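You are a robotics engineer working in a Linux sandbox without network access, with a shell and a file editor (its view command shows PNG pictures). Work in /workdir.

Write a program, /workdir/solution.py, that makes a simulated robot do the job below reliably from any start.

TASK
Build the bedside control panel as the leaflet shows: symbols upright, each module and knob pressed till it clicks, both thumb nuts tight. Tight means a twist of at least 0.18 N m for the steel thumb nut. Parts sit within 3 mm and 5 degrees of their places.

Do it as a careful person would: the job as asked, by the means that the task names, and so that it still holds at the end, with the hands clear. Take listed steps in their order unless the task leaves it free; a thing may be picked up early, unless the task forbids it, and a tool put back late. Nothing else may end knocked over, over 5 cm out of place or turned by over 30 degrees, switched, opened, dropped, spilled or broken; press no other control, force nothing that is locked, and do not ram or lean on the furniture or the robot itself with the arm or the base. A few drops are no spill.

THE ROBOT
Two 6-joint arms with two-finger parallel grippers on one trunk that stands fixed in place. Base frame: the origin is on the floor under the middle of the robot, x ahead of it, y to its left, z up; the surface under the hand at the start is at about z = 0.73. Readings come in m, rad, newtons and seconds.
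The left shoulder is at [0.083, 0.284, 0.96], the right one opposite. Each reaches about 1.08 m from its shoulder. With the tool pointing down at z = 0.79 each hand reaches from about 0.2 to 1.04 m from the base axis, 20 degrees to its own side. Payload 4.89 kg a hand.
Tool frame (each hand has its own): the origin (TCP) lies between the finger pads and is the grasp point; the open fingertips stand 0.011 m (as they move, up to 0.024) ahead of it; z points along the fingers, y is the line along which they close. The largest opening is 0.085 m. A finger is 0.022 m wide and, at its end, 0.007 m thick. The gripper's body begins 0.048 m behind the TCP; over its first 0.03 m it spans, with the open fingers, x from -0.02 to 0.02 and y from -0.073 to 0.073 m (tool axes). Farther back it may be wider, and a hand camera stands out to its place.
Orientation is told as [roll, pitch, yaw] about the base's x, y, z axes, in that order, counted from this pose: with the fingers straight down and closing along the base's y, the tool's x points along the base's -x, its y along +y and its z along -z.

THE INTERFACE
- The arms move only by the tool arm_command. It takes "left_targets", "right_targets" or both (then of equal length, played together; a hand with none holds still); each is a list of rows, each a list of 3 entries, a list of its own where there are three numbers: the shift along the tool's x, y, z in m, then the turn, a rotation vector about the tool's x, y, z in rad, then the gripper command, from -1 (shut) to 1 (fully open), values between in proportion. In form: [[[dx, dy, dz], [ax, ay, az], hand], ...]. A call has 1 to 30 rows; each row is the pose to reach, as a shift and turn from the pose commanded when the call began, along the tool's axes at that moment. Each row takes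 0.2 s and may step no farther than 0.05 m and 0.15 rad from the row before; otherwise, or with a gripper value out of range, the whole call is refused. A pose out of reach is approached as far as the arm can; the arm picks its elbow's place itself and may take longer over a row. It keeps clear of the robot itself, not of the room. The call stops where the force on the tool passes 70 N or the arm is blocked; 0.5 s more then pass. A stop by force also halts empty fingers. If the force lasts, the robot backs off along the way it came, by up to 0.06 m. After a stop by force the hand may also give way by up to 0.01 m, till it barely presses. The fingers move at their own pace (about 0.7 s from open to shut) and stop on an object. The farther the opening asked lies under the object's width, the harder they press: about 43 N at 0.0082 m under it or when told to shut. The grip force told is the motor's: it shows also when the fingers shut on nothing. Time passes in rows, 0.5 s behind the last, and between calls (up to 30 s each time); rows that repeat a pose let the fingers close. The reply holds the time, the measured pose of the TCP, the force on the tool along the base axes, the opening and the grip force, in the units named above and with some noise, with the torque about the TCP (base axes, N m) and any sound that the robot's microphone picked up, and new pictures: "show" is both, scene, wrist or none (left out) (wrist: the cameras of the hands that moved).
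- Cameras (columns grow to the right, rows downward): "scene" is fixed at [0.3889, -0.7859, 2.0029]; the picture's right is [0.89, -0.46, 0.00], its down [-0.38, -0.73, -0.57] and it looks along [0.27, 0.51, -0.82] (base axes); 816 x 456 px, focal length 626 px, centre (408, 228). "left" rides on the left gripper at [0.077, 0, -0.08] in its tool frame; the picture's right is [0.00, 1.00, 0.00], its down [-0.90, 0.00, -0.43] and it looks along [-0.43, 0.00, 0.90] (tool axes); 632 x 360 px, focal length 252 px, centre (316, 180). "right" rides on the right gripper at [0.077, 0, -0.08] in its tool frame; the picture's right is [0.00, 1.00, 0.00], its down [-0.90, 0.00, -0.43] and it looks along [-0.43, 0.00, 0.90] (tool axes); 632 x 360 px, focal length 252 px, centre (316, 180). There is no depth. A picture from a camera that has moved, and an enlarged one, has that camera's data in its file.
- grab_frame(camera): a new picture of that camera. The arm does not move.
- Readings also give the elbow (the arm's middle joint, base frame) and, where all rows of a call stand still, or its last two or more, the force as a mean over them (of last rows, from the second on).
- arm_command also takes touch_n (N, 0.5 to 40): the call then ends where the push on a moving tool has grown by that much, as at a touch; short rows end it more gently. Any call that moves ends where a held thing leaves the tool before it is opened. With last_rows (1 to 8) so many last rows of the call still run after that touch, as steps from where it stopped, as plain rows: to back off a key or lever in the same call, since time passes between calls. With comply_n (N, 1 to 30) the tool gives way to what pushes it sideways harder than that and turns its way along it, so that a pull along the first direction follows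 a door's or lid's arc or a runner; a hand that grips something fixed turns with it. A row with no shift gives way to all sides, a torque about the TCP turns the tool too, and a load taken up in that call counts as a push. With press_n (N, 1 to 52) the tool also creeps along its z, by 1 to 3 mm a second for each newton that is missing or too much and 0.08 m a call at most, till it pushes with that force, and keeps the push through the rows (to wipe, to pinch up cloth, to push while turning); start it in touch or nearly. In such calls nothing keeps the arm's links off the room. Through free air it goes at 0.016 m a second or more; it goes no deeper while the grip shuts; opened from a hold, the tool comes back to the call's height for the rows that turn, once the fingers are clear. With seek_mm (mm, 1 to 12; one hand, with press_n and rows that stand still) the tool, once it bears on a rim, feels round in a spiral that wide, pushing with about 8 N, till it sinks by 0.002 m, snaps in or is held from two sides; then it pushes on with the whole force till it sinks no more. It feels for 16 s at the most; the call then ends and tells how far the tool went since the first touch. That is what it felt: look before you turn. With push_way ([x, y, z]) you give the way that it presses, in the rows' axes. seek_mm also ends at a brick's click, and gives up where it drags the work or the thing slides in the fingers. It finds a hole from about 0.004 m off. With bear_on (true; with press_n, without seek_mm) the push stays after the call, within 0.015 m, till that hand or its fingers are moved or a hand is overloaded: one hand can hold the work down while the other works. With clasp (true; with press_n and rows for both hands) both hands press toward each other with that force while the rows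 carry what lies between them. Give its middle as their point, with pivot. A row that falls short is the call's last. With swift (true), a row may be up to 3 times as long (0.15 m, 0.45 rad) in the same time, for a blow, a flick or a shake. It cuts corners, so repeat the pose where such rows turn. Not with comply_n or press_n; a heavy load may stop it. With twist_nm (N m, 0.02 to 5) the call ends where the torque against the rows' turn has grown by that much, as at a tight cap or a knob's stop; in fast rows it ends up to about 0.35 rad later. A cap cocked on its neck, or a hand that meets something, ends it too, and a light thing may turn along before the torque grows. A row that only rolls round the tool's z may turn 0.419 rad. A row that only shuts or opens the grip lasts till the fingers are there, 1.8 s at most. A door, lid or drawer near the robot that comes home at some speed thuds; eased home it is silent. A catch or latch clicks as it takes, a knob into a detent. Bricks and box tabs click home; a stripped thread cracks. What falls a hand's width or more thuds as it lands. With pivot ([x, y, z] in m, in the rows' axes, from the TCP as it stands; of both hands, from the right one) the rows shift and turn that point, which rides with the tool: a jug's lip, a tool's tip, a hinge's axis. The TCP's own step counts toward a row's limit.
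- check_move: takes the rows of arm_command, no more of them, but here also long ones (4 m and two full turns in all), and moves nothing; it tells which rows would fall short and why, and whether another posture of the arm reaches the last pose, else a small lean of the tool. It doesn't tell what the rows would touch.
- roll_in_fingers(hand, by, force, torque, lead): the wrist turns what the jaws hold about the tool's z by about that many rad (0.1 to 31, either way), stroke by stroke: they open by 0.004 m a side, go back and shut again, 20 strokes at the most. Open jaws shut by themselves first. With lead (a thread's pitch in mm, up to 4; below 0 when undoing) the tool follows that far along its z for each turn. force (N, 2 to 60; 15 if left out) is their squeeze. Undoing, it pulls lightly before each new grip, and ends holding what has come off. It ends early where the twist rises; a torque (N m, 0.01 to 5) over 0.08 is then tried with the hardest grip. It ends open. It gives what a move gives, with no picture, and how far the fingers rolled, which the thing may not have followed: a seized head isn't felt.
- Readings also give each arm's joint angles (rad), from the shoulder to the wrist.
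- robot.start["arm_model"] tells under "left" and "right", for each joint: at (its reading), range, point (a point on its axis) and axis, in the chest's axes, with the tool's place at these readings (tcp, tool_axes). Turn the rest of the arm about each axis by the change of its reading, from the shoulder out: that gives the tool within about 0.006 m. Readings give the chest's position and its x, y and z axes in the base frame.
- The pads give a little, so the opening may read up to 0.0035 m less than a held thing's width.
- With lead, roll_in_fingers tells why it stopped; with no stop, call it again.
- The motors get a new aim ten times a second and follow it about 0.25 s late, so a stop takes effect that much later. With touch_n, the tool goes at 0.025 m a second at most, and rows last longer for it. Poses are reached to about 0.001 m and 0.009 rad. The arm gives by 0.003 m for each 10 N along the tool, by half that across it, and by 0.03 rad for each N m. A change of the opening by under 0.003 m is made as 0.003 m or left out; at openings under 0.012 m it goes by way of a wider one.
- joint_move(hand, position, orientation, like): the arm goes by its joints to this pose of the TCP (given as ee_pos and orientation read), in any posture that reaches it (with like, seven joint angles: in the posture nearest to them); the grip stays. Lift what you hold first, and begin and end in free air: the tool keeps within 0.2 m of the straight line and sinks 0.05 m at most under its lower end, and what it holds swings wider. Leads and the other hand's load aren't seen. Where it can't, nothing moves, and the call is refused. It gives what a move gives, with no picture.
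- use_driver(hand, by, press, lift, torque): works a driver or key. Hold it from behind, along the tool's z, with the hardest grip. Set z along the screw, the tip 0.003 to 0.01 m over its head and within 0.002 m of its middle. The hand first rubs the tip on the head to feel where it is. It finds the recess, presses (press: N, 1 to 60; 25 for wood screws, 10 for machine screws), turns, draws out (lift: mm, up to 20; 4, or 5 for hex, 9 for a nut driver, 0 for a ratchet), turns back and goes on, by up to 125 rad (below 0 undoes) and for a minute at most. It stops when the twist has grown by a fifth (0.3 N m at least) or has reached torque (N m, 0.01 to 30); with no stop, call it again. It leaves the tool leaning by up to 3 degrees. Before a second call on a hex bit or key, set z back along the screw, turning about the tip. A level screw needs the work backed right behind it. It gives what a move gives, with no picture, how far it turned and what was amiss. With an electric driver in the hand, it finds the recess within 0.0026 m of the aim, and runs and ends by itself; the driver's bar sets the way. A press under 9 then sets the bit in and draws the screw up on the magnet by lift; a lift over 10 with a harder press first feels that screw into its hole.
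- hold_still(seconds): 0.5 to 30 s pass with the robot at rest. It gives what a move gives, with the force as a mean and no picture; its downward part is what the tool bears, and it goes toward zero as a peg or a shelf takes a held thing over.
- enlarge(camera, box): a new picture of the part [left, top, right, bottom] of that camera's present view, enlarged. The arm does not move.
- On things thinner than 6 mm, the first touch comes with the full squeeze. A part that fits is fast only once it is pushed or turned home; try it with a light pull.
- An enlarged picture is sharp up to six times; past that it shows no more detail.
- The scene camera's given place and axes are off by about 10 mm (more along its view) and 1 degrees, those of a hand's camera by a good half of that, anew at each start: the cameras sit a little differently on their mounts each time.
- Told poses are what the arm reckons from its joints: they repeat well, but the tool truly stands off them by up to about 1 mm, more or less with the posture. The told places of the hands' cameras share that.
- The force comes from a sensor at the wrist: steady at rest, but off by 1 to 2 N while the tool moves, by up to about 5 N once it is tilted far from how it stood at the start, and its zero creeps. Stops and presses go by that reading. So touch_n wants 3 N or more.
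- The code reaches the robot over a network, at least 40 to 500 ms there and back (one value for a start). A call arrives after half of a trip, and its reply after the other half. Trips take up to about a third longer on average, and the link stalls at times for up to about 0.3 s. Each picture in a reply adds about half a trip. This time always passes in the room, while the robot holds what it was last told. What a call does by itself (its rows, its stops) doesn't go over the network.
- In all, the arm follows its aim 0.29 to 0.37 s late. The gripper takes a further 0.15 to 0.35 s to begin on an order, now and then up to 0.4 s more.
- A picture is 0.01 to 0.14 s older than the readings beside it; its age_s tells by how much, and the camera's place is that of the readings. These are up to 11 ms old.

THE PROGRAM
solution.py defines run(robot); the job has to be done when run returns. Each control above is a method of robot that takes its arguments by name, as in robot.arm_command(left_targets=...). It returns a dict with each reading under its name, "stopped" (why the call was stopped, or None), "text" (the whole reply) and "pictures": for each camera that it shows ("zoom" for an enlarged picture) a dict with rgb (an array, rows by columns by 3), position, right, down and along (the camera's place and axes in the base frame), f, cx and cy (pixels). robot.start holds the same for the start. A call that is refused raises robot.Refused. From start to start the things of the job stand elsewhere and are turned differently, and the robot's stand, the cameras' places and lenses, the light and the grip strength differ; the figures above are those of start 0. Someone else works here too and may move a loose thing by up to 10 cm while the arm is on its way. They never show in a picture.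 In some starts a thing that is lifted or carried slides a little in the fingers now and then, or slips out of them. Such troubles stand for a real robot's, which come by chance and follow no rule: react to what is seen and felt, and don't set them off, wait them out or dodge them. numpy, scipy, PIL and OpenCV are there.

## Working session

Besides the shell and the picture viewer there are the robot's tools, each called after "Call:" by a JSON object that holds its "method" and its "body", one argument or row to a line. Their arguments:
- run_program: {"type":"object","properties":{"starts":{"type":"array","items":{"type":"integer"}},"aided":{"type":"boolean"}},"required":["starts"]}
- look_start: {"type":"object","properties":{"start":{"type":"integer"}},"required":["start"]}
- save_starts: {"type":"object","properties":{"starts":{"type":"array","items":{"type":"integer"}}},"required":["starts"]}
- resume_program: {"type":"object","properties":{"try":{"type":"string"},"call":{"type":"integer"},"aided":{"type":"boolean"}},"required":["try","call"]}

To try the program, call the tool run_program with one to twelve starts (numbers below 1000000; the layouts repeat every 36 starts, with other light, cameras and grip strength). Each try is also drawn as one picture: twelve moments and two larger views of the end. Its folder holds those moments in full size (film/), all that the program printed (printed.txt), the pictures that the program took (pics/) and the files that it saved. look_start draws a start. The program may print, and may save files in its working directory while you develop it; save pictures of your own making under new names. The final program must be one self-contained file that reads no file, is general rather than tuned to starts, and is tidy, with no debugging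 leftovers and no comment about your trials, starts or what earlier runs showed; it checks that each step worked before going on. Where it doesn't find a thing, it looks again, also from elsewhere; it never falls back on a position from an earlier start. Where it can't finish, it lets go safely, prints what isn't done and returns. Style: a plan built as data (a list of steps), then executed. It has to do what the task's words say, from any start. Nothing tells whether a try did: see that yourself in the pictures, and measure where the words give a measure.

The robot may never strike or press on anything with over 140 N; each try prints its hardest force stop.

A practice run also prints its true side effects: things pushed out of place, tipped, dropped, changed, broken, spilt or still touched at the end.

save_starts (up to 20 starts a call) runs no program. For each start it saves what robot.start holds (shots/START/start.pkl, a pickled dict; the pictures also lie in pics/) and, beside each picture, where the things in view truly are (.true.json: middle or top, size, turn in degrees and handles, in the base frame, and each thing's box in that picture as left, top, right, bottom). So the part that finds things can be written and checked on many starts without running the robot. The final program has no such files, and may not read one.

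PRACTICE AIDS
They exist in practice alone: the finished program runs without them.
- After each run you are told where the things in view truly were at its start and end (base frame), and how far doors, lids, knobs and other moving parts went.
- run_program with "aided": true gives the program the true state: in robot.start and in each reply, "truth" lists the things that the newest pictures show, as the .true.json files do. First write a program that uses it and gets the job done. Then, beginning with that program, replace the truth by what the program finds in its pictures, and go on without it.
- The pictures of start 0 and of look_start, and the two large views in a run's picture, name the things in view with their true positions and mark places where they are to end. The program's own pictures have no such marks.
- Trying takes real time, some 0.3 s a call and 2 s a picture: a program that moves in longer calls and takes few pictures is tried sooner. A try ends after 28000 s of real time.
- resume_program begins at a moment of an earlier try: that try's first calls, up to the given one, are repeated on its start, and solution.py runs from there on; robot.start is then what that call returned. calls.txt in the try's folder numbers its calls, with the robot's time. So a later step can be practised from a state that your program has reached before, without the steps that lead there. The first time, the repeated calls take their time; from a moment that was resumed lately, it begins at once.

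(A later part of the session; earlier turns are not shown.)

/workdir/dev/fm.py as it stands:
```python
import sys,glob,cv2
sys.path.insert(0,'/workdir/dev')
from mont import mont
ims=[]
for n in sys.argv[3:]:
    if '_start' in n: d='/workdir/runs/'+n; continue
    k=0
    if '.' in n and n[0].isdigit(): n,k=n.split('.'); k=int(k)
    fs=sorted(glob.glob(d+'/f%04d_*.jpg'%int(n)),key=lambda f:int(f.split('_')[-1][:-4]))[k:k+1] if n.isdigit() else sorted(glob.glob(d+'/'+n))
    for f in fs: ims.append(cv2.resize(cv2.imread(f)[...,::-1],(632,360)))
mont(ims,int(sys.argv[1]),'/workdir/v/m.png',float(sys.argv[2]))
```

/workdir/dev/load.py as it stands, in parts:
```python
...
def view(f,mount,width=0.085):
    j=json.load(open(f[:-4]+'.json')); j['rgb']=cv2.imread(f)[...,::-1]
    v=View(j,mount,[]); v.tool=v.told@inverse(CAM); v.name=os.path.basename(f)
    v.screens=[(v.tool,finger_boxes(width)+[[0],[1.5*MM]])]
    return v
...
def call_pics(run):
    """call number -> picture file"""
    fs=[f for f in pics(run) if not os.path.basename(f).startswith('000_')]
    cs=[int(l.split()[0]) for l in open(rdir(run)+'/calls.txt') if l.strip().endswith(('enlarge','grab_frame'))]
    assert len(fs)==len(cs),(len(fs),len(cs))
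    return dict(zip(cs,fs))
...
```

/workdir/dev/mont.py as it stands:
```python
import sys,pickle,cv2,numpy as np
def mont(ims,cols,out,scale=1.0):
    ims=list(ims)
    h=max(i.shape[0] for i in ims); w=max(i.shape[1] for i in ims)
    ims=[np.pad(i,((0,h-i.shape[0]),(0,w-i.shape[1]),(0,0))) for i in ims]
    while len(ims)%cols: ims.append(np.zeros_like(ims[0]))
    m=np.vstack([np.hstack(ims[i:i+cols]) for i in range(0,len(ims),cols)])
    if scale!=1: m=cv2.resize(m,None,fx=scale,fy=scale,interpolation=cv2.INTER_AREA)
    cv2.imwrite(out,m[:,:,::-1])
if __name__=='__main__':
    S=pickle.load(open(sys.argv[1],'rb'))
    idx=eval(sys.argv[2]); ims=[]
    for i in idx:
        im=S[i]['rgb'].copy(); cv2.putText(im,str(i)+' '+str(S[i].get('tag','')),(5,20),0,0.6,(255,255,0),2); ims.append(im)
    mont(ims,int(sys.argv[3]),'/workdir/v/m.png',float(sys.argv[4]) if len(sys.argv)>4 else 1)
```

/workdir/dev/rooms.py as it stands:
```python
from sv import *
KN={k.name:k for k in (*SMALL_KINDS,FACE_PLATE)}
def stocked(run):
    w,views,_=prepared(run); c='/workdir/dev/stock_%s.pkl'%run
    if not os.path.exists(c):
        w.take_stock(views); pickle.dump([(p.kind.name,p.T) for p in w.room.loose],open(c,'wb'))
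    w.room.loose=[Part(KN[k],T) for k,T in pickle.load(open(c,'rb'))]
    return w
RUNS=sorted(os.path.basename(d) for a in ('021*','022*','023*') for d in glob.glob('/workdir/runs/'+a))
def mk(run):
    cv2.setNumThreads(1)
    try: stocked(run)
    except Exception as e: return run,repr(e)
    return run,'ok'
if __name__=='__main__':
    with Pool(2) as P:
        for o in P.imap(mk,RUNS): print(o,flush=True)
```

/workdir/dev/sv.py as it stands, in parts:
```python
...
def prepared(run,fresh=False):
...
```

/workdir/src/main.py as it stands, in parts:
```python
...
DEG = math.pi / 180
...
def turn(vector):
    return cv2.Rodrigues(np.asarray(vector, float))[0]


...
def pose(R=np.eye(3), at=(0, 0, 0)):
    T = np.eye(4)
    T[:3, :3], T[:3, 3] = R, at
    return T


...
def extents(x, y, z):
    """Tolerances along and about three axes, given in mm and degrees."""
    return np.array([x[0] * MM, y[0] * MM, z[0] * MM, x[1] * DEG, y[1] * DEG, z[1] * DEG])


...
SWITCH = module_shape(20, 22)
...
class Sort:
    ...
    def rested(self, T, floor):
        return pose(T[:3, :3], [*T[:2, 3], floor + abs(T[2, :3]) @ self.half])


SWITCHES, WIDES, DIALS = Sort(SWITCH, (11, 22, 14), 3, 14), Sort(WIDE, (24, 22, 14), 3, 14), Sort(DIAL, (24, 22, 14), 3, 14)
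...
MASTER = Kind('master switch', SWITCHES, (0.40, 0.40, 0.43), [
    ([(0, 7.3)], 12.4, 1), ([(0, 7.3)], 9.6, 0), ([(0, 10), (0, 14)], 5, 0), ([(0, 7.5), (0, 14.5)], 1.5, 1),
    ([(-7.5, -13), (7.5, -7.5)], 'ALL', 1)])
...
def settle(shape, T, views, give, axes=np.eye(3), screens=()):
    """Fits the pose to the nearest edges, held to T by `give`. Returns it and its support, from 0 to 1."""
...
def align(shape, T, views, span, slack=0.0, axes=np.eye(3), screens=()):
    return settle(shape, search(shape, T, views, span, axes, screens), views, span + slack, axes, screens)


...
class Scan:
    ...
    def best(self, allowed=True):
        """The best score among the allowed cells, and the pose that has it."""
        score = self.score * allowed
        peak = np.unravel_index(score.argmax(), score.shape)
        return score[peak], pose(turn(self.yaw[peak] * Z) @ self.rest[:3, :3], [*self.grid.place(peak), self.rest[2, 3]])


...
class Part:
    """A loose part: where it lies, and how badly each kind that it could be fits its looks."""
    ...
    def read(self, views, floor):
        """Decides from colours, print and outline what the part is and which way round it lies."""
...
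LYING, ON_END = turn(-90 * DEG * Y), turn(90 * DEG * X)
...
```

```bash
cd /workdir; grep -A45 "STEP snap_in charger" runs/024_start121/log.txt | cut -c1-230; grep -E "stray|INJECT" runs/024_start12[125]/log.txt | cut -c1-220
```

```text
[150 325] STEP snap_in charger module cpu 51 mem 251
[153 331]    inspect WIDE sup 0.90 d [ 0.  -0.4  0.2] w [-0.  -0.   0.3] (0.8156 0.2818 0.7435)
[153 331]    read True charger module (0.8156 0.2818 0.7435) up[0 0 1] sup 0.90 [-2.4, 10.0]
[154 336]     l {'touch_n': 6} [0.8166, 0.2815, 0.7687] F [-0.4, 0.2, -0.1] Tz 0.02 w 0.0533   
[154 336]     lower from [  0.9  -0.9 -50.4] short 0.1 off [ 1.  -0.3] 0.6 deg
[155 338]     l {} [0.8166, 0.2814, 0.7689] F [-0.4, 0.3, -0.1] Tz 0.01 w 0.0444   
[156 339]   picked charger module left cost 0.7 hold z [-0. -0. -1.] y [-0. -1.  0.] up [0. 0. 1.]
[158 344]    measure_base PANEL sup 0.92 d [ 0.8 -0.4  0.2] w [-0.  -0.   0.1] (0.6302 -0.0818 0.7295)
[159 344]    measure_load WIDE sup 0.64 d [0.  0.5 3.8] w [ 0.1 -1.5 -0.2] (0.6723 -0.0789 0.8108)
[159 344]    measure_load WIDE sup 0.64 d [0.1 0.4 3.8] w [ 0.1 -1.5 -0.1] (0.6724 -0.0789 0.8108)
[159 344]    measure_load WIDE sup 0.87 d [ 2.6 -0.4  0.9] w [ 0.3  0.4 -0.3] (0.6747 -0.0802 0.8137)
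[159 344]    measure_load WIDE sup 0.58 d [ 6.9 -0.1 -8.8] w [ 0.2 20.8 -0.2] (0.6774 -0.0836 0.8235)
[161 349]     l {'touch_n': 6} [0.6729, -0.0775, 0.8025] F [-0.3, -0.2, -0.1] Tz 0.0 w 0.0444   
[161 349]     lower from [ -0.3   0.7 -37.3] short 0.1 off [0.5 0.2] 0.4 deg
[162 350]     l {'touch_n': 4} [0.673, -0.0779, 0.7943] F [-0.8, 0.1, 0.5] Tz 0.02 w 0.0444 stopped in row 5 (left hand): the force on the tool changed by as much as was asked; the commanded pose now lies on the row's line, as far
[162 350]     lower from [ -0.5  -0.2 -20.1] short 11.9 off [ 0.6 -0.2] 0.3 deg
[163 353]     l {'press_n': 26} [0.6718, -0.0773, 0.7837] F [-9.6, 6.7, 23.7] Tz 0.04 w 0.0444   
[164 356]     l {} [0.6716, -0.0773, 0.7828] F [-0.3, 0.4, 0.0] Tz 0.01 w 0.0523   
[167 358]    sits WIDE sup 0.47 d [-0.5  0.5 -0.6] w [ 0.2 -0.1 -0.3] (0.6721 -0.0781 0.7596)
[167 358] TROUBLE the charger module does not show on its seat (0.6726 -0.0786 0.7555)
[174 373] stock 14 cpu 53
[176 376]    measure_base PANEL sup 0.92 d [-0.6  0.4  0.2] w [ 0.  -0.  -0.1] (0.6296 -0.0814 0.7295)
[177 376]    sits WIDE sup 0.68 d [ 0.4 -0.3  2.3] w [0.3 0.2 0. ] (0.6724 -0.0786 0.7625)
[179 381]     l {'touch_n': 5} [0.6715, -0.0787, 0.8063] F [-1.0, 0.2, 1.1] Tz -0.04 w 0.0163 stopped in row 6 (left hand): the force on the tool changed by as much as was asked; the commanded pose now lies on the row's line, as f
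[179 381]     lower from [ -0.8   0.  -31.7] short 15.2 off [-0.5 -0.4] 0.2 deg
[180 384]     l {'press_n': 30} [0.6717, -0.0785, 0.806] F [-9.5, 6.8, 29.4] Tz -0.05 w 0.0168   
[182 387] TROUBLE the charger module did not click None
[184 388]    measure_base PANEL sup 0.92 d [ 0.2 -0.1  0.2] w [-0. -0.  0.] (0.6298 -0.0815 0.7295)
[185 388]    sits WIDE sup 0.70 d [ 0.4 -0.2  2.5] w [ 0.2  0.2 -0. ] (0.6726 -0.0786 0.7626)
[187 391]     l {'touch_n': 5} [0.6716, -0.0785, 0.8063] F [-0.7, 0.3, 0.3] Tz 0.0 w 0.0161 stopped in row 6 (left hand): the force on the tool changed by as much as was asked; the commanded pose now lies on the row's line, as far
[187 391]     lower from [ -0.9  -0.3 -31.7] short 15.2 off [-0.6 -0.1] 0.2 deg
[188 394]     l {'press_n': 30} [0.6716, -0.0783, 0.8059] F [-10.1, 7.5, 30.6] Tz -0.02 w 0.0163   
[190 397] TROUBLE the charger module did not click None
[192 398]    measure_base PANEL sup 0.93 d [-0.2 -0.2  0.3] w [ 0. -0. -0.] (0.6297 -0.0817 0.7297)
[193 398]    sits WIDE sup 0.72 d [ 1.1 -0.1  1.9] w [-0.  -0.3  0.5] (0.6731 -0.0787 0.7623)
[195 402]     l {'touch_n': 5} [0.6716, -0.0783, 0.8063] F [-1.1, 0.6, 0.7] Tz 0.0 w 0.0163 stopped in row 6 (left hand): the force on the tool changed by as much as was asked; the commanded pose now lies on the row's line, as far
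[195 402]     lower from [ -0.4   0.1 -32. ] short 15.0 off [-0.4  0.3] 0.4 deg
[196 404]     l {'press_n': 30} [0.6717, -0.0781, 0.8059] F [-8.8, 6.9, 29.6] Tz -0.01 w 0.0168   
[198 407] TROUBLE the charger module did not click None
[200 408]    measure_base PANEL sup 0.92 d [-0.   0.1  0.2] w [ 0.  -0.   0.1] (0.6296 -0.0816 0.7295)
[201 408]    sits WIDE sup 0.74 d [ 0.9 -0.2  2. ] w [-0.  -0.4  0.4] (0.6729 -0.0786 0.7622)
[203 412]     l {'touch_n': 5} [0.672, -0.0782, 0.8063] F [-1.2, 0.4, 0.8] Tz 0.02 w 0.0161 stopped in row 6 (left hand): the force on the tool changed by as much as was asked; the commanded pose now lies on the row's line, as far
[203 412]     lower from [ -0.1   0.  -32.5] short 15.2 off [-0.   0.3] 0.4 deg
[204 415]     l {'press_n': 30} [0.6723, -0.0779, 0.8058] F [-10.0, 9.6, 31.2] Tz 0.01 w 0.0168   
[206 418] TROUBLE the charger module did not click None
[208 419]    measure_base PANEL sup 0.93 d [0.1 0.1 0.1] w [ 0. -0. -0.] (0.6297 -0.0814 0.7294)
runs/024_start121/log.txt:[65 141] INJECT drop thermostat module [-0.081  0.059  0.051]
runs/024_start121/log.txt:[91 202]   stray (1503, array([0.622, 0.018, 0.782]), array([0.053, 0.054]), array([0.783, 0.783, 0.783])) cpu 46
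runs/024_start122/log.txt:[179 407] INJECT drop ceiling light switch [-0.106 -0.012  0.051]
runs/024_start122/log.txt:[204 469]   stray None cpu 51
runs/024_start122/log.txt:[304 713] INJECT drop night light switch [-0.027  0.053  0.051]
runs/024_start122/log.txt:[330 778]   stray (489, array([ 0.56 , -0.079,  0.798]), array([0.042, 0.02 ]), array([0.796, 0.798, 0.798])) cpu 75
runs/024_start122/log.txt:[378 892] INJECT drop privacy switch [-0.014 -0.014  0.051]
runs/024_start122/log.txt:[402 949]   stray (532, array([ 0.552, -0.031,  0.794]), array([0.022, 0.036]), array([0.784, 0.8  , 0.8  ])) cpu 96
runs/024_start122/log.txt:[404 963] TROUBLE the fingers met something at a stray part (0.5535 -0.0307 0.7754)
runs/024_start122/log.txt:[426 1014]   stray (546, array([ 0.551, -0.033,  0.792]), array([0.022, 0.034]), array([0.782, 0.798, 0.8  ])) cpu 111
runs/024_start122/log.txt:[428 1026] TROUBLE the fingers met something at a stray part (0.5513 -0.0321 0.7734)
runs/024_start122/log.txt:[449 1078]   stray (504, array([ 0.551, -0.033,  0.793]), array([0.033, 0.022]), array([0.782, 0.798, 0.8  ])) cpu 132
runs/024_start122/log.txt:[451 1094] TROUBLE the fingers met something at a stray part (0.5519 -0.0326 0.7734)
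runs/024_start122/log.txt:[475 1156]   stray (542, array([ 0.55 , -0.033,  0.792]), array([0.033, 0.021]), array([0.78 , 0.798, 0.8  ])) cpu 148
runs/024_start122/log.txt:[479 1179] TROUBLE the fingers met something at a stray part (0.5510 -0.0328 0.7734)
runs/024_start122/log.txt:[502 1232]   stray (470, array([ 0.551, -0.033,  0.792]), array([0.031, 0.024]), array([0.78 , 0.798, 0.8  ])) cpu 164
runs/024_start122/log.txt:[504 1246] TROUBLE the fingers met something at a stray part (0.5499 -0.0337 0.7734)
runs/024_start125/log.txt:[87 206]   stray None cpu 52
runs/024_start125/log.txt:[110 277]   stray None cpu 75
runs/024_start125/log.txt:[118 308] INJECT drop thermostat module [-0.075 -0.056  0.051]
runs/024_start125/log.txt:[141 367]   stray (1494, array([0.675, 0.008, 0.783]), array([0.049, 0.055]), array([0.783, 0.785, 0.785])) cpu 106
runs/024_start125/log.txt:[178 465]   stray None cpu 133
runs/024_start125/log.txt:[217 557] INJECT drop charger module [ 0.024 -0.024  0.051]
runs/024_start125/log.txt:[241 610]   stray (577, array([ 0.708, -0.09 ,  0.783]), array([0.034, 0.017]), array([0.783, 0.785, 0.785])) cpu 153
runs/024_start125/log.txt:[407 982] INJECT drop night light switch [-0.042  0.055  0.051]
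runs/024_start125/log.txt:[431 1033]   stray None cpu 179
runs/024_start125/log.txt:[451 1085]   stray None cpu 194
runs/024_start125/log.txt:[471 1136]   stray None cpu 210
runs/024_start125/log.txt:[491 1194]   stray None cpu 230
runs/024_start125/log.txt:[511 1248]   stray None cpu 247
```

```bash
cd /workdir; python - <<'EOF'
import cv2,numpy as np
fs=['024_start119/s0157','024_start122/s0402','024_start125/s0241','024_start125/s0431']
cv2.imwrite('v/m2.png',cv2.resize(np.vstack([cv2.imread('runs/%s.jpg'%f) for f in fs]),None,fx=.85,fy=.85,interpolation=cv2.INTER_AREA))
EOF
python dev/fm.py 2 1 024_start121 159.0 159.2 167 177; cp v/m.png v/m3.png; python dev/fm.py 2 .8 024_start119 175 186
```

```text
(no output)
```

View /workdir/v/m2.png

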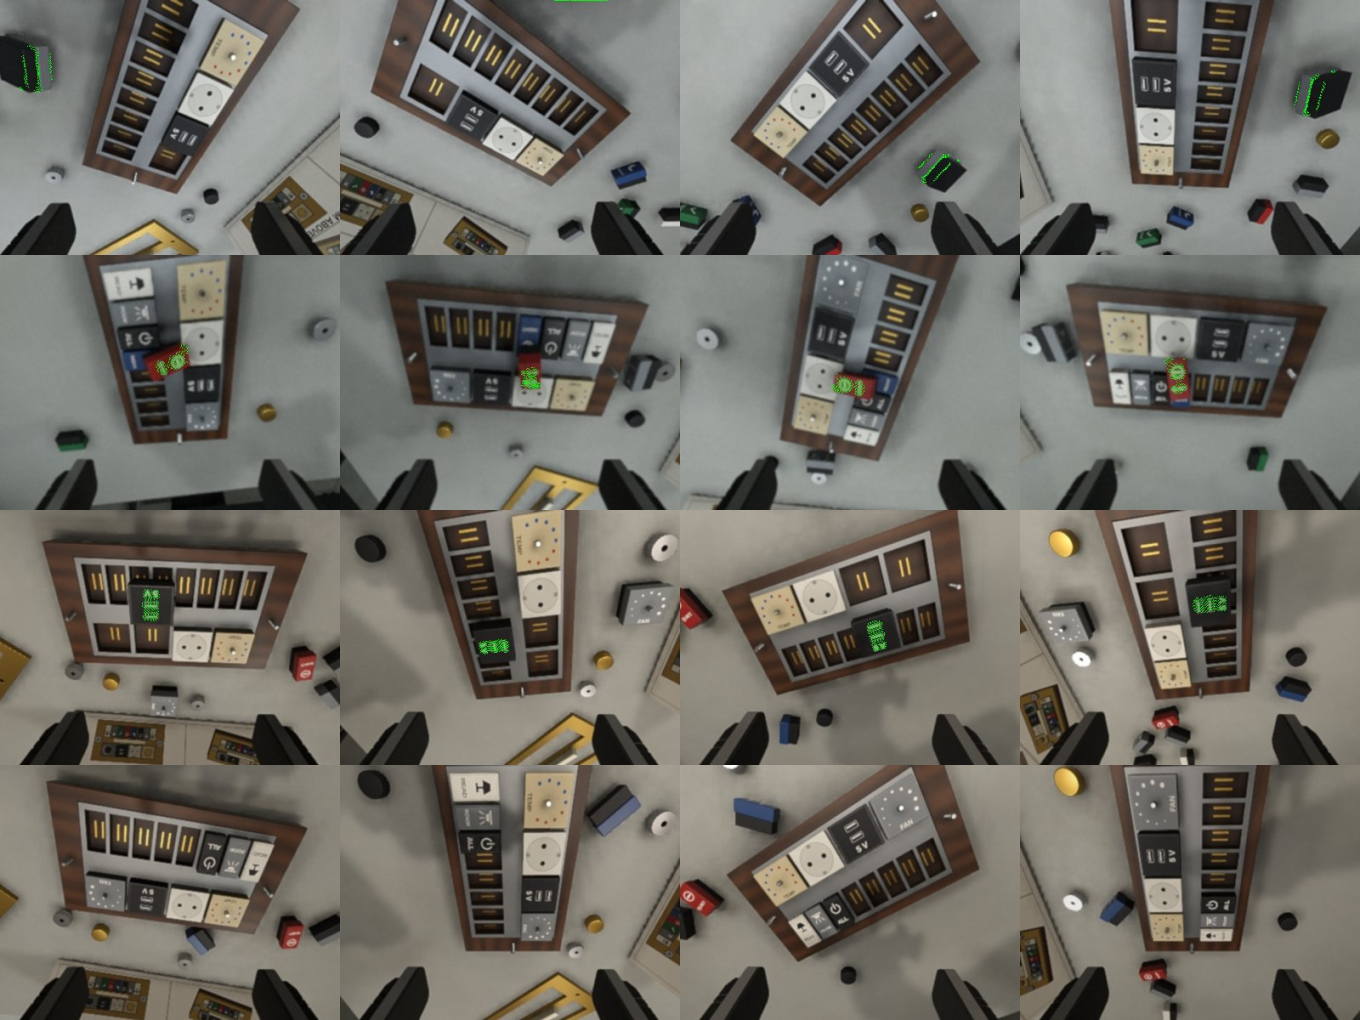

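View /workdir/v/m3.png

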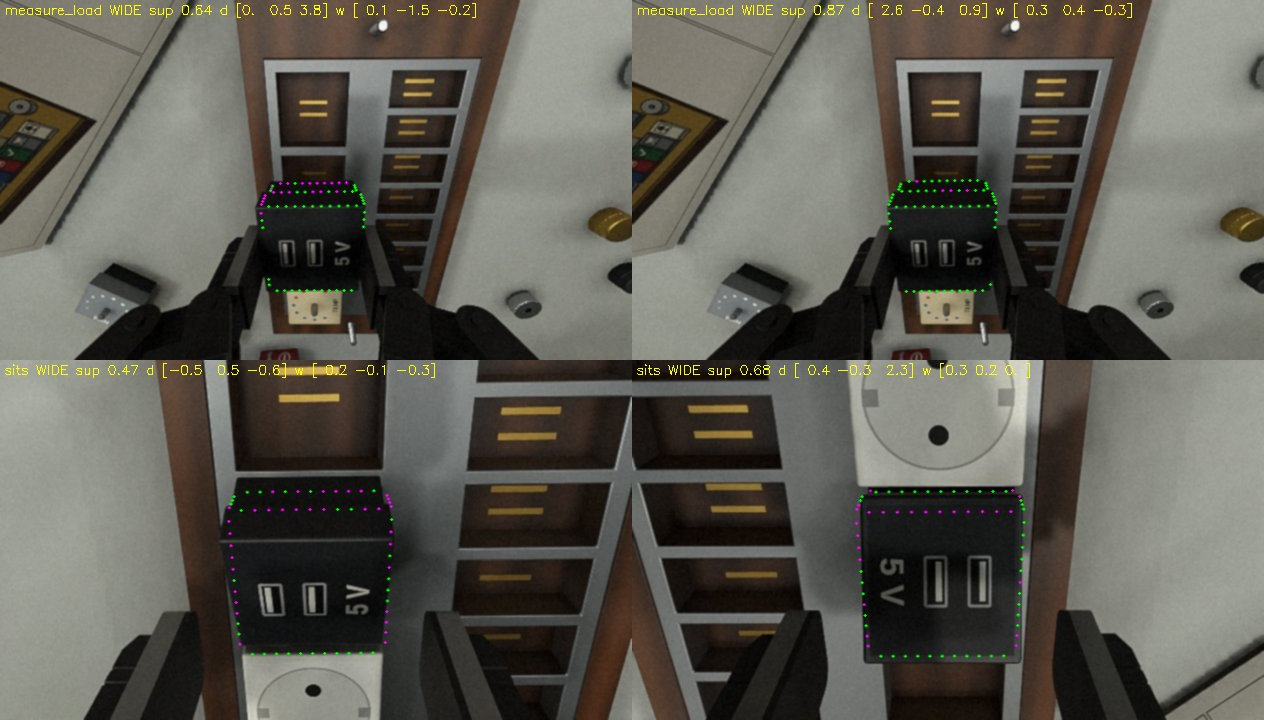

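View /workdir/v/m.png

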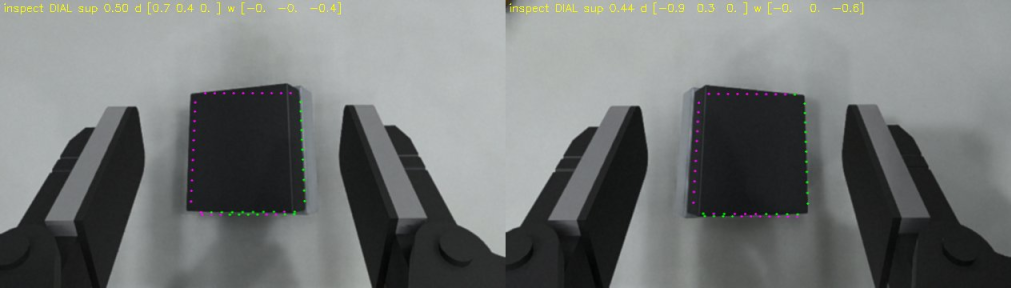

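```bash
cd /workdir; grep -h -B3 " slid" runs/02[1-3]*/log.txt | grep "touch_n': 25" | cut -c1-150; echo; echo "presses without click:"; grep -h "press_n': 26" runs/02[1-4]*/log.txt | grep -v -E "snap|click" | cut -c1-260; echo; echo "all 26:"; grep -h "press_n': 26" runs/02[1-4]*/log.txt | wc -l; echo "with seek"; grep -h "press_n': 26, 'seek" runs/02[1-4]*/log.txt | wc -l; echo; grep -h "press_n': 30" runs/02[1-3]*/log.txt | cut -c1-150; echo; grep -h -A1 "{'touch_n': 4}" runs/02[1-4]*/log.txt | grep -o "short [-0-9.]*" | awk '{print int($2)}' | sort -n | uniq -c | tr '\n' ';'
```

```text
[122 274]     l {'touch_n': 25} [0.7776, 0.0064, 0.7718] F [9.4, -0.2, -0.1] Tz 0.06 w 0.0048   
[83 215]     r {'touch_n': 25} [0.7244, -0.038, 0.7726] F [10.0, 3.4, -1.5] Tz 0.44 w 0.0048   

presses without click:
[224 480]     r {'press_n': 26, 'seek_mm': 3} [0.7408, -0.015, 0.7799] F [0.4, 0.5, 2.1] Tz -0.02 w 0.0444 stopped in row 3 (right hand): it sank and bears again, or is held from two sides; the commanded pose is now the measured one  ['the right tool went sinc
[595 1248]     r {'press_n': 26} [0.8094, -0.0209, 0.7937] F [-2.8, -2.5, 26.1] Tz 0.03 w 0.026   
[71 166]     r {'press_n': 26, 'seek_mm': 3} [0.6016, -0.0682, 0.7832] F [-0.1, 0.6, 2.1] Tz 0.0 w 0.0444 stopped in row 3 (right hand): it sank and bears again, or is held from two sides; the commanded pose is now the measured one  ['the right tool went since
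[163 353]     l {'press_n': 26} [0.6718, -0.0773, 0.7837] F [-9.6, 6.7, 23.7] Tz 0.04 w 0.0444   

all 26:
211
with seek
40

[214 473]     l {'press_n': 30} [0.7172, 0.0338, 0.7939] F [-4.3, 2.4, 30.5] Tz 0.0 w 0.0145   
[232 520]     l {'press_n': 30} [0.5755, -0.0685, 0.7943] F [-2.6, 2.1, 32.5] Tz 0.05 w 0.0151   
[124 304]     r {'press_n': 30} [0.6478, -0.142, 0.7937] F [-4.4, -0.8, 30.0] Tz 0.02 w 0.0155   
[230 490]     r {'press_n': 30} [0.7437, -0.017, 0.7934] F [-4.6, -3.0, 30.8] Tz -0.04 w 0.0136  snap 
[307 643]     l {'press_n': 30} [0.7502, -0.067, 0.7942] F [-3.7, 4.4, 29.5] Tz -0.03 w 0.0147   
[602 1260]     r {'press_n': 30} [0.8105, -0.0226, 0.8095] F [-6.8, -6.9, 30.1] Tz 0.03 w 0.0  snap 
[77 178]     r {'press_n': 30} [0.6079, -0.0673, 0.7939] F [-1.7, -0.2, 28.3] Tz 0.0 w 0.0164  snap 
[209 465]     l {'press_n': 30} [0.5298, -0.042, 0.794] F [-5.3, 3.7, 30.9] Tz 0.01 w 0.0163  snap 

      8 0;      5 1;     18 2;     66 3;    117 4;     64 5;     38 6;     11 7;      3 8;      7 9;     15 10;     25 11;     22 12;     17 13;     13 14;     11 15;      9 16;      6 17;      1 18;      1 19;      2 20;      1 22;      1 23;      1 26;      1 28;      1 45;
```

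```bash
cd /workdir; grep -A22 "INJECT drop night" runs/024_start125/log.txt | cut -c1-150; grep -B3 -A3 "no longer" runs/024_start12[25]/log.txt | cut -c1-170
```

```text
[407 982] INJECT drop night light switch [-0.042  0.055  0.051]
[408 983]     l {} [0.7865, -0.0257, 0.8366] F [-1.3, 0.6, -0.3] Tz -0.01 w 0.0564   
[409 985]     l {} [0.7865, -0.0257, 0.8366] F [-1.0, 0.7, 0.0] Tz -0.02 w 0.0   
[409 985] TROUBLE the night light switch slipped out of the fingers (0.7865 -0.0256 0.8365)
[410 986]     l {} [0.7865, -0.0257, 0.8366] F [-0.9, 0.5, -0.3] Tz -0.02 w 0.0099   
[416 999] stock 10 cpu 170
[416 999]       thermostat knob (0.8560 -0.1619 0.7364) up[0 0 1] sup 0.96 [2.4, 14.1]
[416 999]       steel thumb nut (0.9002 -0.0169 0.7358) up[0 0 1] sup 0.84 [-3.3, 11.9]
[416 999]       steel thumb nut (0.8380 -0.2164 0.7357) up[0 0 1] sup 0.82 [-1.7, 12.5]
[416 999]       reading lamp switch (0.7819 0.1698 0.7422) up[ 0  0 -1] sup 0.56 [10.0, 10.0]
[416 999]       privacy switch (0.8013 0.1241 0.7431) up[0 0 1] sup 0.91 [-2.4, 11.4]
[416 999]       night light switch (0.8395 -0.0035 0.7401) up[1 0 0] sup 0.92 [3.2, 9.1]
[418 1006]    measure_base PANEL sup 0.94 d [-0.1  0.1  0.4] w [ 0. -0.  0.] (0.7311 -0.0674 0.7292)
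[419 1006]    sits SWITCH sup 0.58 d [-2.1 -1.1  2.6] w [-0.1  0.1 -0.3] (0.6950 -0.0558 0.7624)
[431 1033] stock 10 cpu 176
[431 1033]       thermostat knob (0.8570 -0.1611 0.7365) up[0 0 1] sup 0.96 [2.4, 14.1]
[431 1033]       fan speed knob (0.5873 0.0237 0.7366) up[0 0 1] sup 0.95 [3.9, 15.7]
[431 1033]       steel thumb nut (0.9002 -0.0169 0.7358) up[0 0 1] sup 0.84 [-3.3, 11.9]
[431 1033]       steel thumb nut (0.8380 -0.2164 0.7357) up[0 0 1] sup 0.82 [-1.7, 12.5]
[431 1033]       night light switch (0.8401 -0.0027 0.7405) up[1 0 0] sup 0.92 [3.2, 9.1]
[431 1033]   stray None cpu 179
[431 1033] TROUBLE no grip reaches the night light switch (0.8401 -0.0027 0.7405)
[437 1053] stock 10 cpu 185
runs/024_start122/log.txt-[164 376]     r {} [0.7701, -0.388, 0.763] F [-1.3, -1.1, 0.3] Tz 0.15 w 0.0524   
runs/024_start122/log.txt-[165 378]   set down (0.7750 -0.4000 0.7424)
runs/024_start122/log.txt-[167 380]    inspect SWITCH sup 0.52 d [-0.9  1.8 -0. ] w [-0.  0. -0.] (0.7746 -0.3984 0.7424)
runs/024_start122/log.txt:[167 380] TROUBLE the ceiling light switch is no longer where it was (0.7756 -0.4002 0.7424)
runs/024_start122/log.txt-[173 392] stock 12 cpu 33
runs/024_start122/log.txt-[173 392]       face plate (0.5770 -0.4054 0.7292) up[0 0 1] sup 1.00 [0.0]
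runs/024_start122/log.txt-[173 392]       ceiling light switch (0.7742 -0.3983 0.7423) up[0 0 1] sup 0.64 [0.1, 10.6]
--
runs/024_start122/log.txt-[252 591]     l {} [0.6007, 0.2749, 0.7569] F [0.5, -0.1, 0.9] Tz 0.01 w 0.0524   
runs/024_start122/log.txt-[253 592]   set down (0.6000 0.2750 0.7399)
runs/024_start122/log.txt-[255 595]    inspect SWITCH sup 0.89 d [0.5 0.2 0.9] w [ 0.  -0.   0.1] (0.6009 0.2750 0.7408)
runs/024_start122/log.txt:[255 595] TROUBLE the master switch is no longer where it was (0.6004 0.2748 0.7399)
runs/024_start122/log.txt-[262 612] stock 11 cpu 57
runs/024_start122/log.txt-[262 612]       night light switch (0.5342 0.1670 0.7407) up[1 0 0] sup 0.81 [4.4, 14.6]
runs/024_start122/log.txt-[262 612]       reading lamp switch (0.7049 0.1915 0.7401) up[1 0 0] sup 0.85 [3.5, 7.4]
--
runs/024_start125/log.txt-[156 413]       thermostat module (0.5249 -0.0998 0.7426) up[0 0 1] sup 0.89 [-3.7, 7.4]
runs/024_start125/log.txt-[156 413]   set down (0.5250 -0.1000 0.7538)
runs/024_start125/log.txt-[158 421]    inspect DIAL sup 0.05 d [-1.9  1.8 -0. ] w [ 0.   0.  -0.9] (0.5230 -0.0980 0.7428)
runs/024_start125/log.txt:[158 421] TROUBLE the thermostat module is no longer where it was (0.5249 -0.0998 0.7426)
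runs/024_start125/log.txt-[164 432] stock 17 cpu 118
runs/024_start125/log.txt-[164 432]       fan speed knob (0.5875 0.0239 0.7366) up[0 0 1] sup 0.95 [3.9, 15.7]
runs/024_start125/log.txt-[164 432]       night light switch (0.5838 0.0848 0.7402) up[1 0 0] sup 0.93 [8.7, 15.6]
```

```bash
cd /workdir; python dev/fm.py 2 1 024_start122 167 255 240 245 2>&1 | tail -1; grep -E "inspect" runs/024_start122/log.txt | awk '{print $1,$4,$6}' | tr '\n' ';'; echo; grep -h "read " runs/02[1-4]*/log.txt | grep -o "sup [0-9.]*" | awk '{print int($2*20)/20}' | sort -n | uniq -c | tr '\n' ';'; grep -h "no longer" runs/02[1-3]*/log.txt | wc -l
```

```text
[60 DIAL 0.76;[79 WIDE 0.98;[95 WIDE 0.89;[112 DIAL 0.85;[130 SWITCH 0.89;[141 SWITCH 0.60;[156 SWITCH 0.68;[167 SWITCH 0.52;[175 SWITCH 0.66;[206 SWITCH 0.60;[219 SWITCH 0.82;[229 SWITCH 0.84;[245 SWITCH 0.98;[255 SWITCH 0.89;[264 SWITCH 0.94;[274 SWITCH 0.91;[290 SWITCH 0.87;[300 SWITCH 0.81;[347 SWITCH 0.80;[363 SWITCH 0.81;[374 SWITCH 0.80;
      3 0.55;     19 0.6;     13 0.65;     24 0.7;     72 0.75;    114 0.8;    133 0.85;    105 0.9;     56 0.95;24
```

View /workdir/v/m.png

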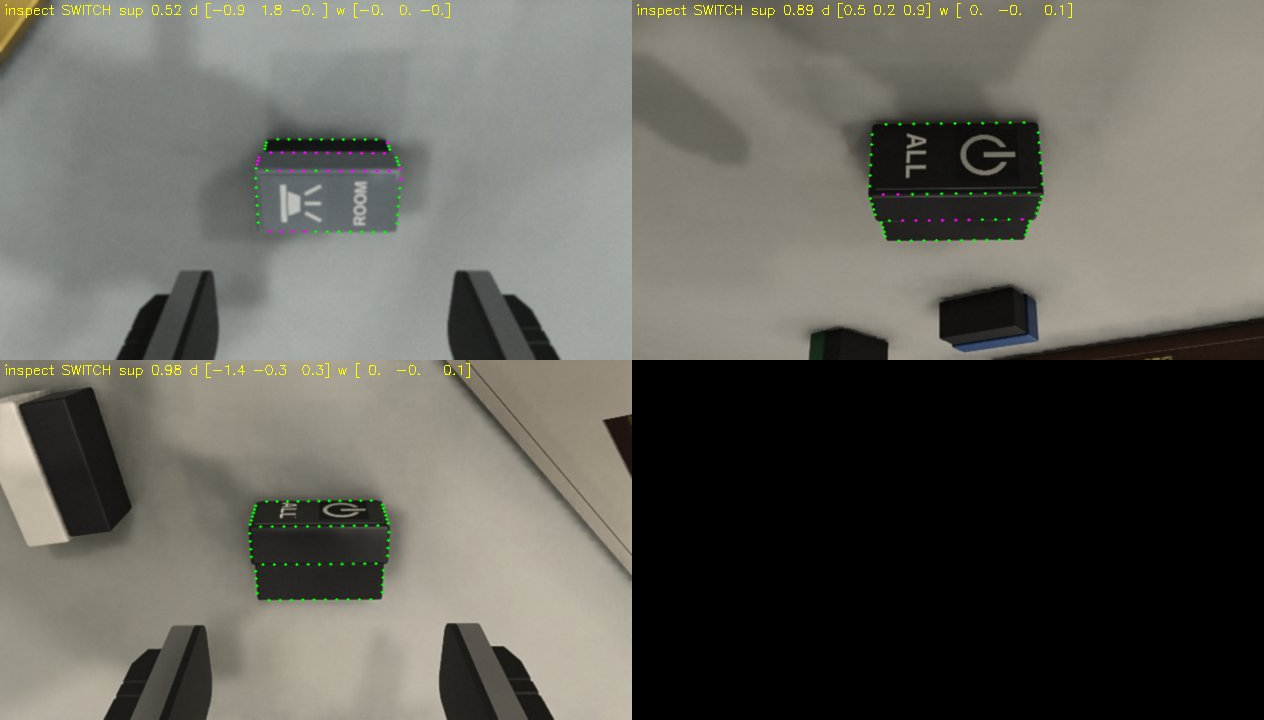

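```bash
cd /workdir; for f in runs/02[1-4]*/log.txt; do grep -v on_rim $f | grep -B1 "no longer" | grep inspect | awk -v f=$(basename $(dirname $f)) '{print f,$1,$4,$6}'; done | tr '\n' ';'; cd dev; cat > t21.py <<'EOF'
from rooms import *
import main
run='024_start122'; w,_,_=prepared(run); arm=w.arms[0]
v=view(call_pics(run)[255],arm.mount,.054)
c=v.tool[:3,1]; best=None
for yaw in range(0,360,5):
    T,s=settle(SWITCH,pose(turn(yaw*DEG*Z),(.6009,.275,arm.floor+.014)),[v],extents((2,.1),(2,.1),(.3,4)))
    if best is None or s>best[0]: best=s,T,yaw
print(best[0],best[1][:3,3],best[2],arm.floor)
for R in (np.eye(3),LYING):
  for yaw in range(0,360,10):
    T,s=align(SWITCH,SWITCHES.rested(pose(turn(yaw*DEG*Z)@R,(.6009,.275,0)),arm.floor),[v],extents((7,0),(7,0),(0,10)),extents((0,.02),(0,.02),(.3,.02)))
    if s>.6:
        p=Part(MASTER,T); p.read([v],arm.floor); print(yaw,np.rint(T[2,:3]),round(s,2),T[:3,3].round(4),'->',p.kind.name,np.rint(p.T[2,:3]),round(p.support,2),round(p.misfit[p.kind],1))
EOF
export OMP_NUM_THREADS=1 OPENBLAS_NUM_THREADS=1; timeout 500 python t21.py; sed -n '/^\[245 /,/^\[255 /p' ../runs/024_start122/log.txt | cut -c1-200
```

```text
021_start2 [335 SWITCH 0.58;021_start22 [62 DIAL 0.06;021_start22 [445 NUT 0.65;021_start35 [394 DIAL 0.43;022_start112 [61 DIAL 0.16;022_start113 [60 SWITCH 0.13;022_start115 [61 DIAL 0.02;022_start115 [378 SWITCH 0.46;022_start115 [388 SWITCH 0.53;022_start117 [511 NUT 0.36;022_start117 [546 NUT 0.35;022_start117 [581 NUT 0.33;022_start117 [590 NUT 0.39;022_start117 [625 NUT 0.38;022_start117 [660 NUT 0.32;022_start117 [695 NUT 0.29;022_start117 [730 NUT 0.40;022_start117 [739 NUT 0.44;022_start117 [747 NUT 0.46;022_start117 [755 NUT 0.43;022_start118 [118 WIDE 0.50;022_start118 [184 SWITCH 0.02;023_start122 [213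 SWITCH 0.05;023_start123 [213 SWITCH 0.50;024_start119 [175 DIAL 0.50;024_start119 [186 DIAL 0.44;024_start119 [197 DIAL 0.42;024_start119 [208 DIAL 0.51;024_start119 [219 DIAL 0.48;024_start122 [167 SWITCH 0.52;024_start122 [255 SWITCH 0.89;024_start125 [158 DIAL 0.05;0.25845829286882954 [0.60090669 0.27511334 0.74283934] 5 0.7289223403736012
220 [1. 0. 0.] 0.89 [0.6009 0.275  0.7408] -> master switch [ 1.  0. -0.] 0.55 9.3
230 [1. 0. 0.] 0.89 [0.6009 0.275  0.7408] -> master switch [ 1.  0. -0.] 0.54 9.3
240 [1. 0. 0.] 0.89 [0.6009 0.275  0.7408] -> master switch [ 1.  0. -0.] 0.54 9.3
[245 572]    inspect SWITCH sup 0.98 d [-1.4 -0.3  0.3] w [ 0.  -0.   0.1] (0.7404 0.1122 0.7402)
[245 572]    read True master switch (0.7405 0.1122 0.7402) up[1 0 0] sup 0.98 [6.9, 13.0]
[246 578]     l {'touch_n': 6} [0.7409, 0.1122, 0.7568] F [0.2, 0.0, 1.0] Tz 0.0 w 0.0552   
[246 578]     lower from [ -1.8   0.1 -62.6] short 0.6 off [0.5 0. ] 0.4 deg
[247 580]     l {} [0.7409, 0.1122, 0.7568] F [0.1, 0.1, 1.0] Tz 0.0 w 0.0444   
[248 582]   picked master switch left cost 6.2 hold z [-1.  0.  0.] y [0. 1. 0.] up [ 1. -0.  0.]
[250 584]    measure_load SWITCH sup 0.77 d [-0.1 -0.   0.1] w [-0.5  0.4 -0.1] (0.6000 0.2757 0.8095)
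[250 584]    measure_load SWITCH sup 0.76 d [-0.1 -0.   0.1] w [-0.5  0.4 -0. ] (0.6000 0.2757 0.8095)
[250 584]    measure_load SWITCH sup 0.83 d [-0.1 -0.   0.3] w [-0.8 -2.6  0.3] (0.6000 0.2758 0.8094)
[250 584]    measure_load SWITCH sup 0.77 d [-0.3  0.   0.4] w [-0.4  0.3  0. ] (0.5999 0.2756 0.8093)
[251 589]     l {'touch_n': 4} [0.6007, 0.2749, 0.7568] F [0.7, 0.0, 1.2] Tz 0.01 w 0.0444 stopped in row 19 (left hand): the force on the tool changed by as much as was asked; the commanded pose now 
[251 589]     lower from [  0.3  -0.7 -73.6] short 4.7 off [ 0.4 -0.2] 0.2 deg
[252 591]     l {} [0.6007, 0.2749, 0.7569] F [0.5, -0.1, 0.9] Tz 0.01 w 0.0524   
[253 592]   set down (0.6000 0.2750 0.7399)
[255 595]    inspect SWITCH sup 0.89 d [0.5 0.2 0.9] w [ 0.  -0.   0.1] (0.6009 0.2750 0.7408)
```

```bash
cd /workdir; grep -E "\(0\.7[89][0-9]* 0\.1[6-9]|stock" runs/024_start125/log.txt | cut -c1-130 | head -20; for k in knob switch module; do echo $k; for f in runs/02[1-4]*/log.txt; do awk -v k=$k '/STEP/{on=index($0,k)>0} /lower from/{l=$0} on&&/press_n.: 26/{match(l,/short [-0-9.]*/); print int(substr(l,RSTART+6,RLENGTH-6))}' $f; done | sort -n | uniq -c | awk '{printf "%s:%s ",$2,$1}'; echo; done
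```

```text
[59 117] stock 17 cpu 30
[59 117]       reading lamp switch (0.7819 0.1698 0.7422) up[ 0  0 -1] sup 0.56 [10.0, 10.0]
[74 171] stock 17 cpu 35
[87 206] stock 17 cpu 48
[99 246] stock 17 cpu 59
[110 277] stock 17 cpu 71
[127 324] stock 16 cpu 92
[127 324]       reading lamp switch (0.7819 0.1698 0.7422) up[ 0  0 -1] sup 0.56 [10.0, 10.0]
[141 367] stock 16 cpu 103
[156 413] stock 17 cpu 112
[164 432] stock 17 cpu 118
[178 465] stock 17 cpu 130
[226 572] stock 14 cpu 142
[241 610] stock 14 cpu 150
[256 653] stock 15 cpu 159
[416 999] stock 10 cpu 170
[416 999]       reading lamp switch (0.7819 0.1698 0.7422) up[ 0  0 -1] sup 0.56 [10.0, 10.0]
[431 1033] stock 10 cpu 176
[437 1053] stock 10 cpu 185
[437 1053]       reading lamp switch (0.7819 0.1698 0.7422) up[ 0  0 -1] sup 0.56 [10.0, 10.0]
knob
1:4 2:8 3:1 4:1 5:1 7:1 8:1 10:1 
switch
2:5 3:33 4:20 5:12 6:2 7:4 9:2 10:2 11:1 13:2 14:5 15:6 16:8 17:6 19:1 20:1 
module
10:11 11:24 12:22 13:14 14:7 15:4 18:1 
```

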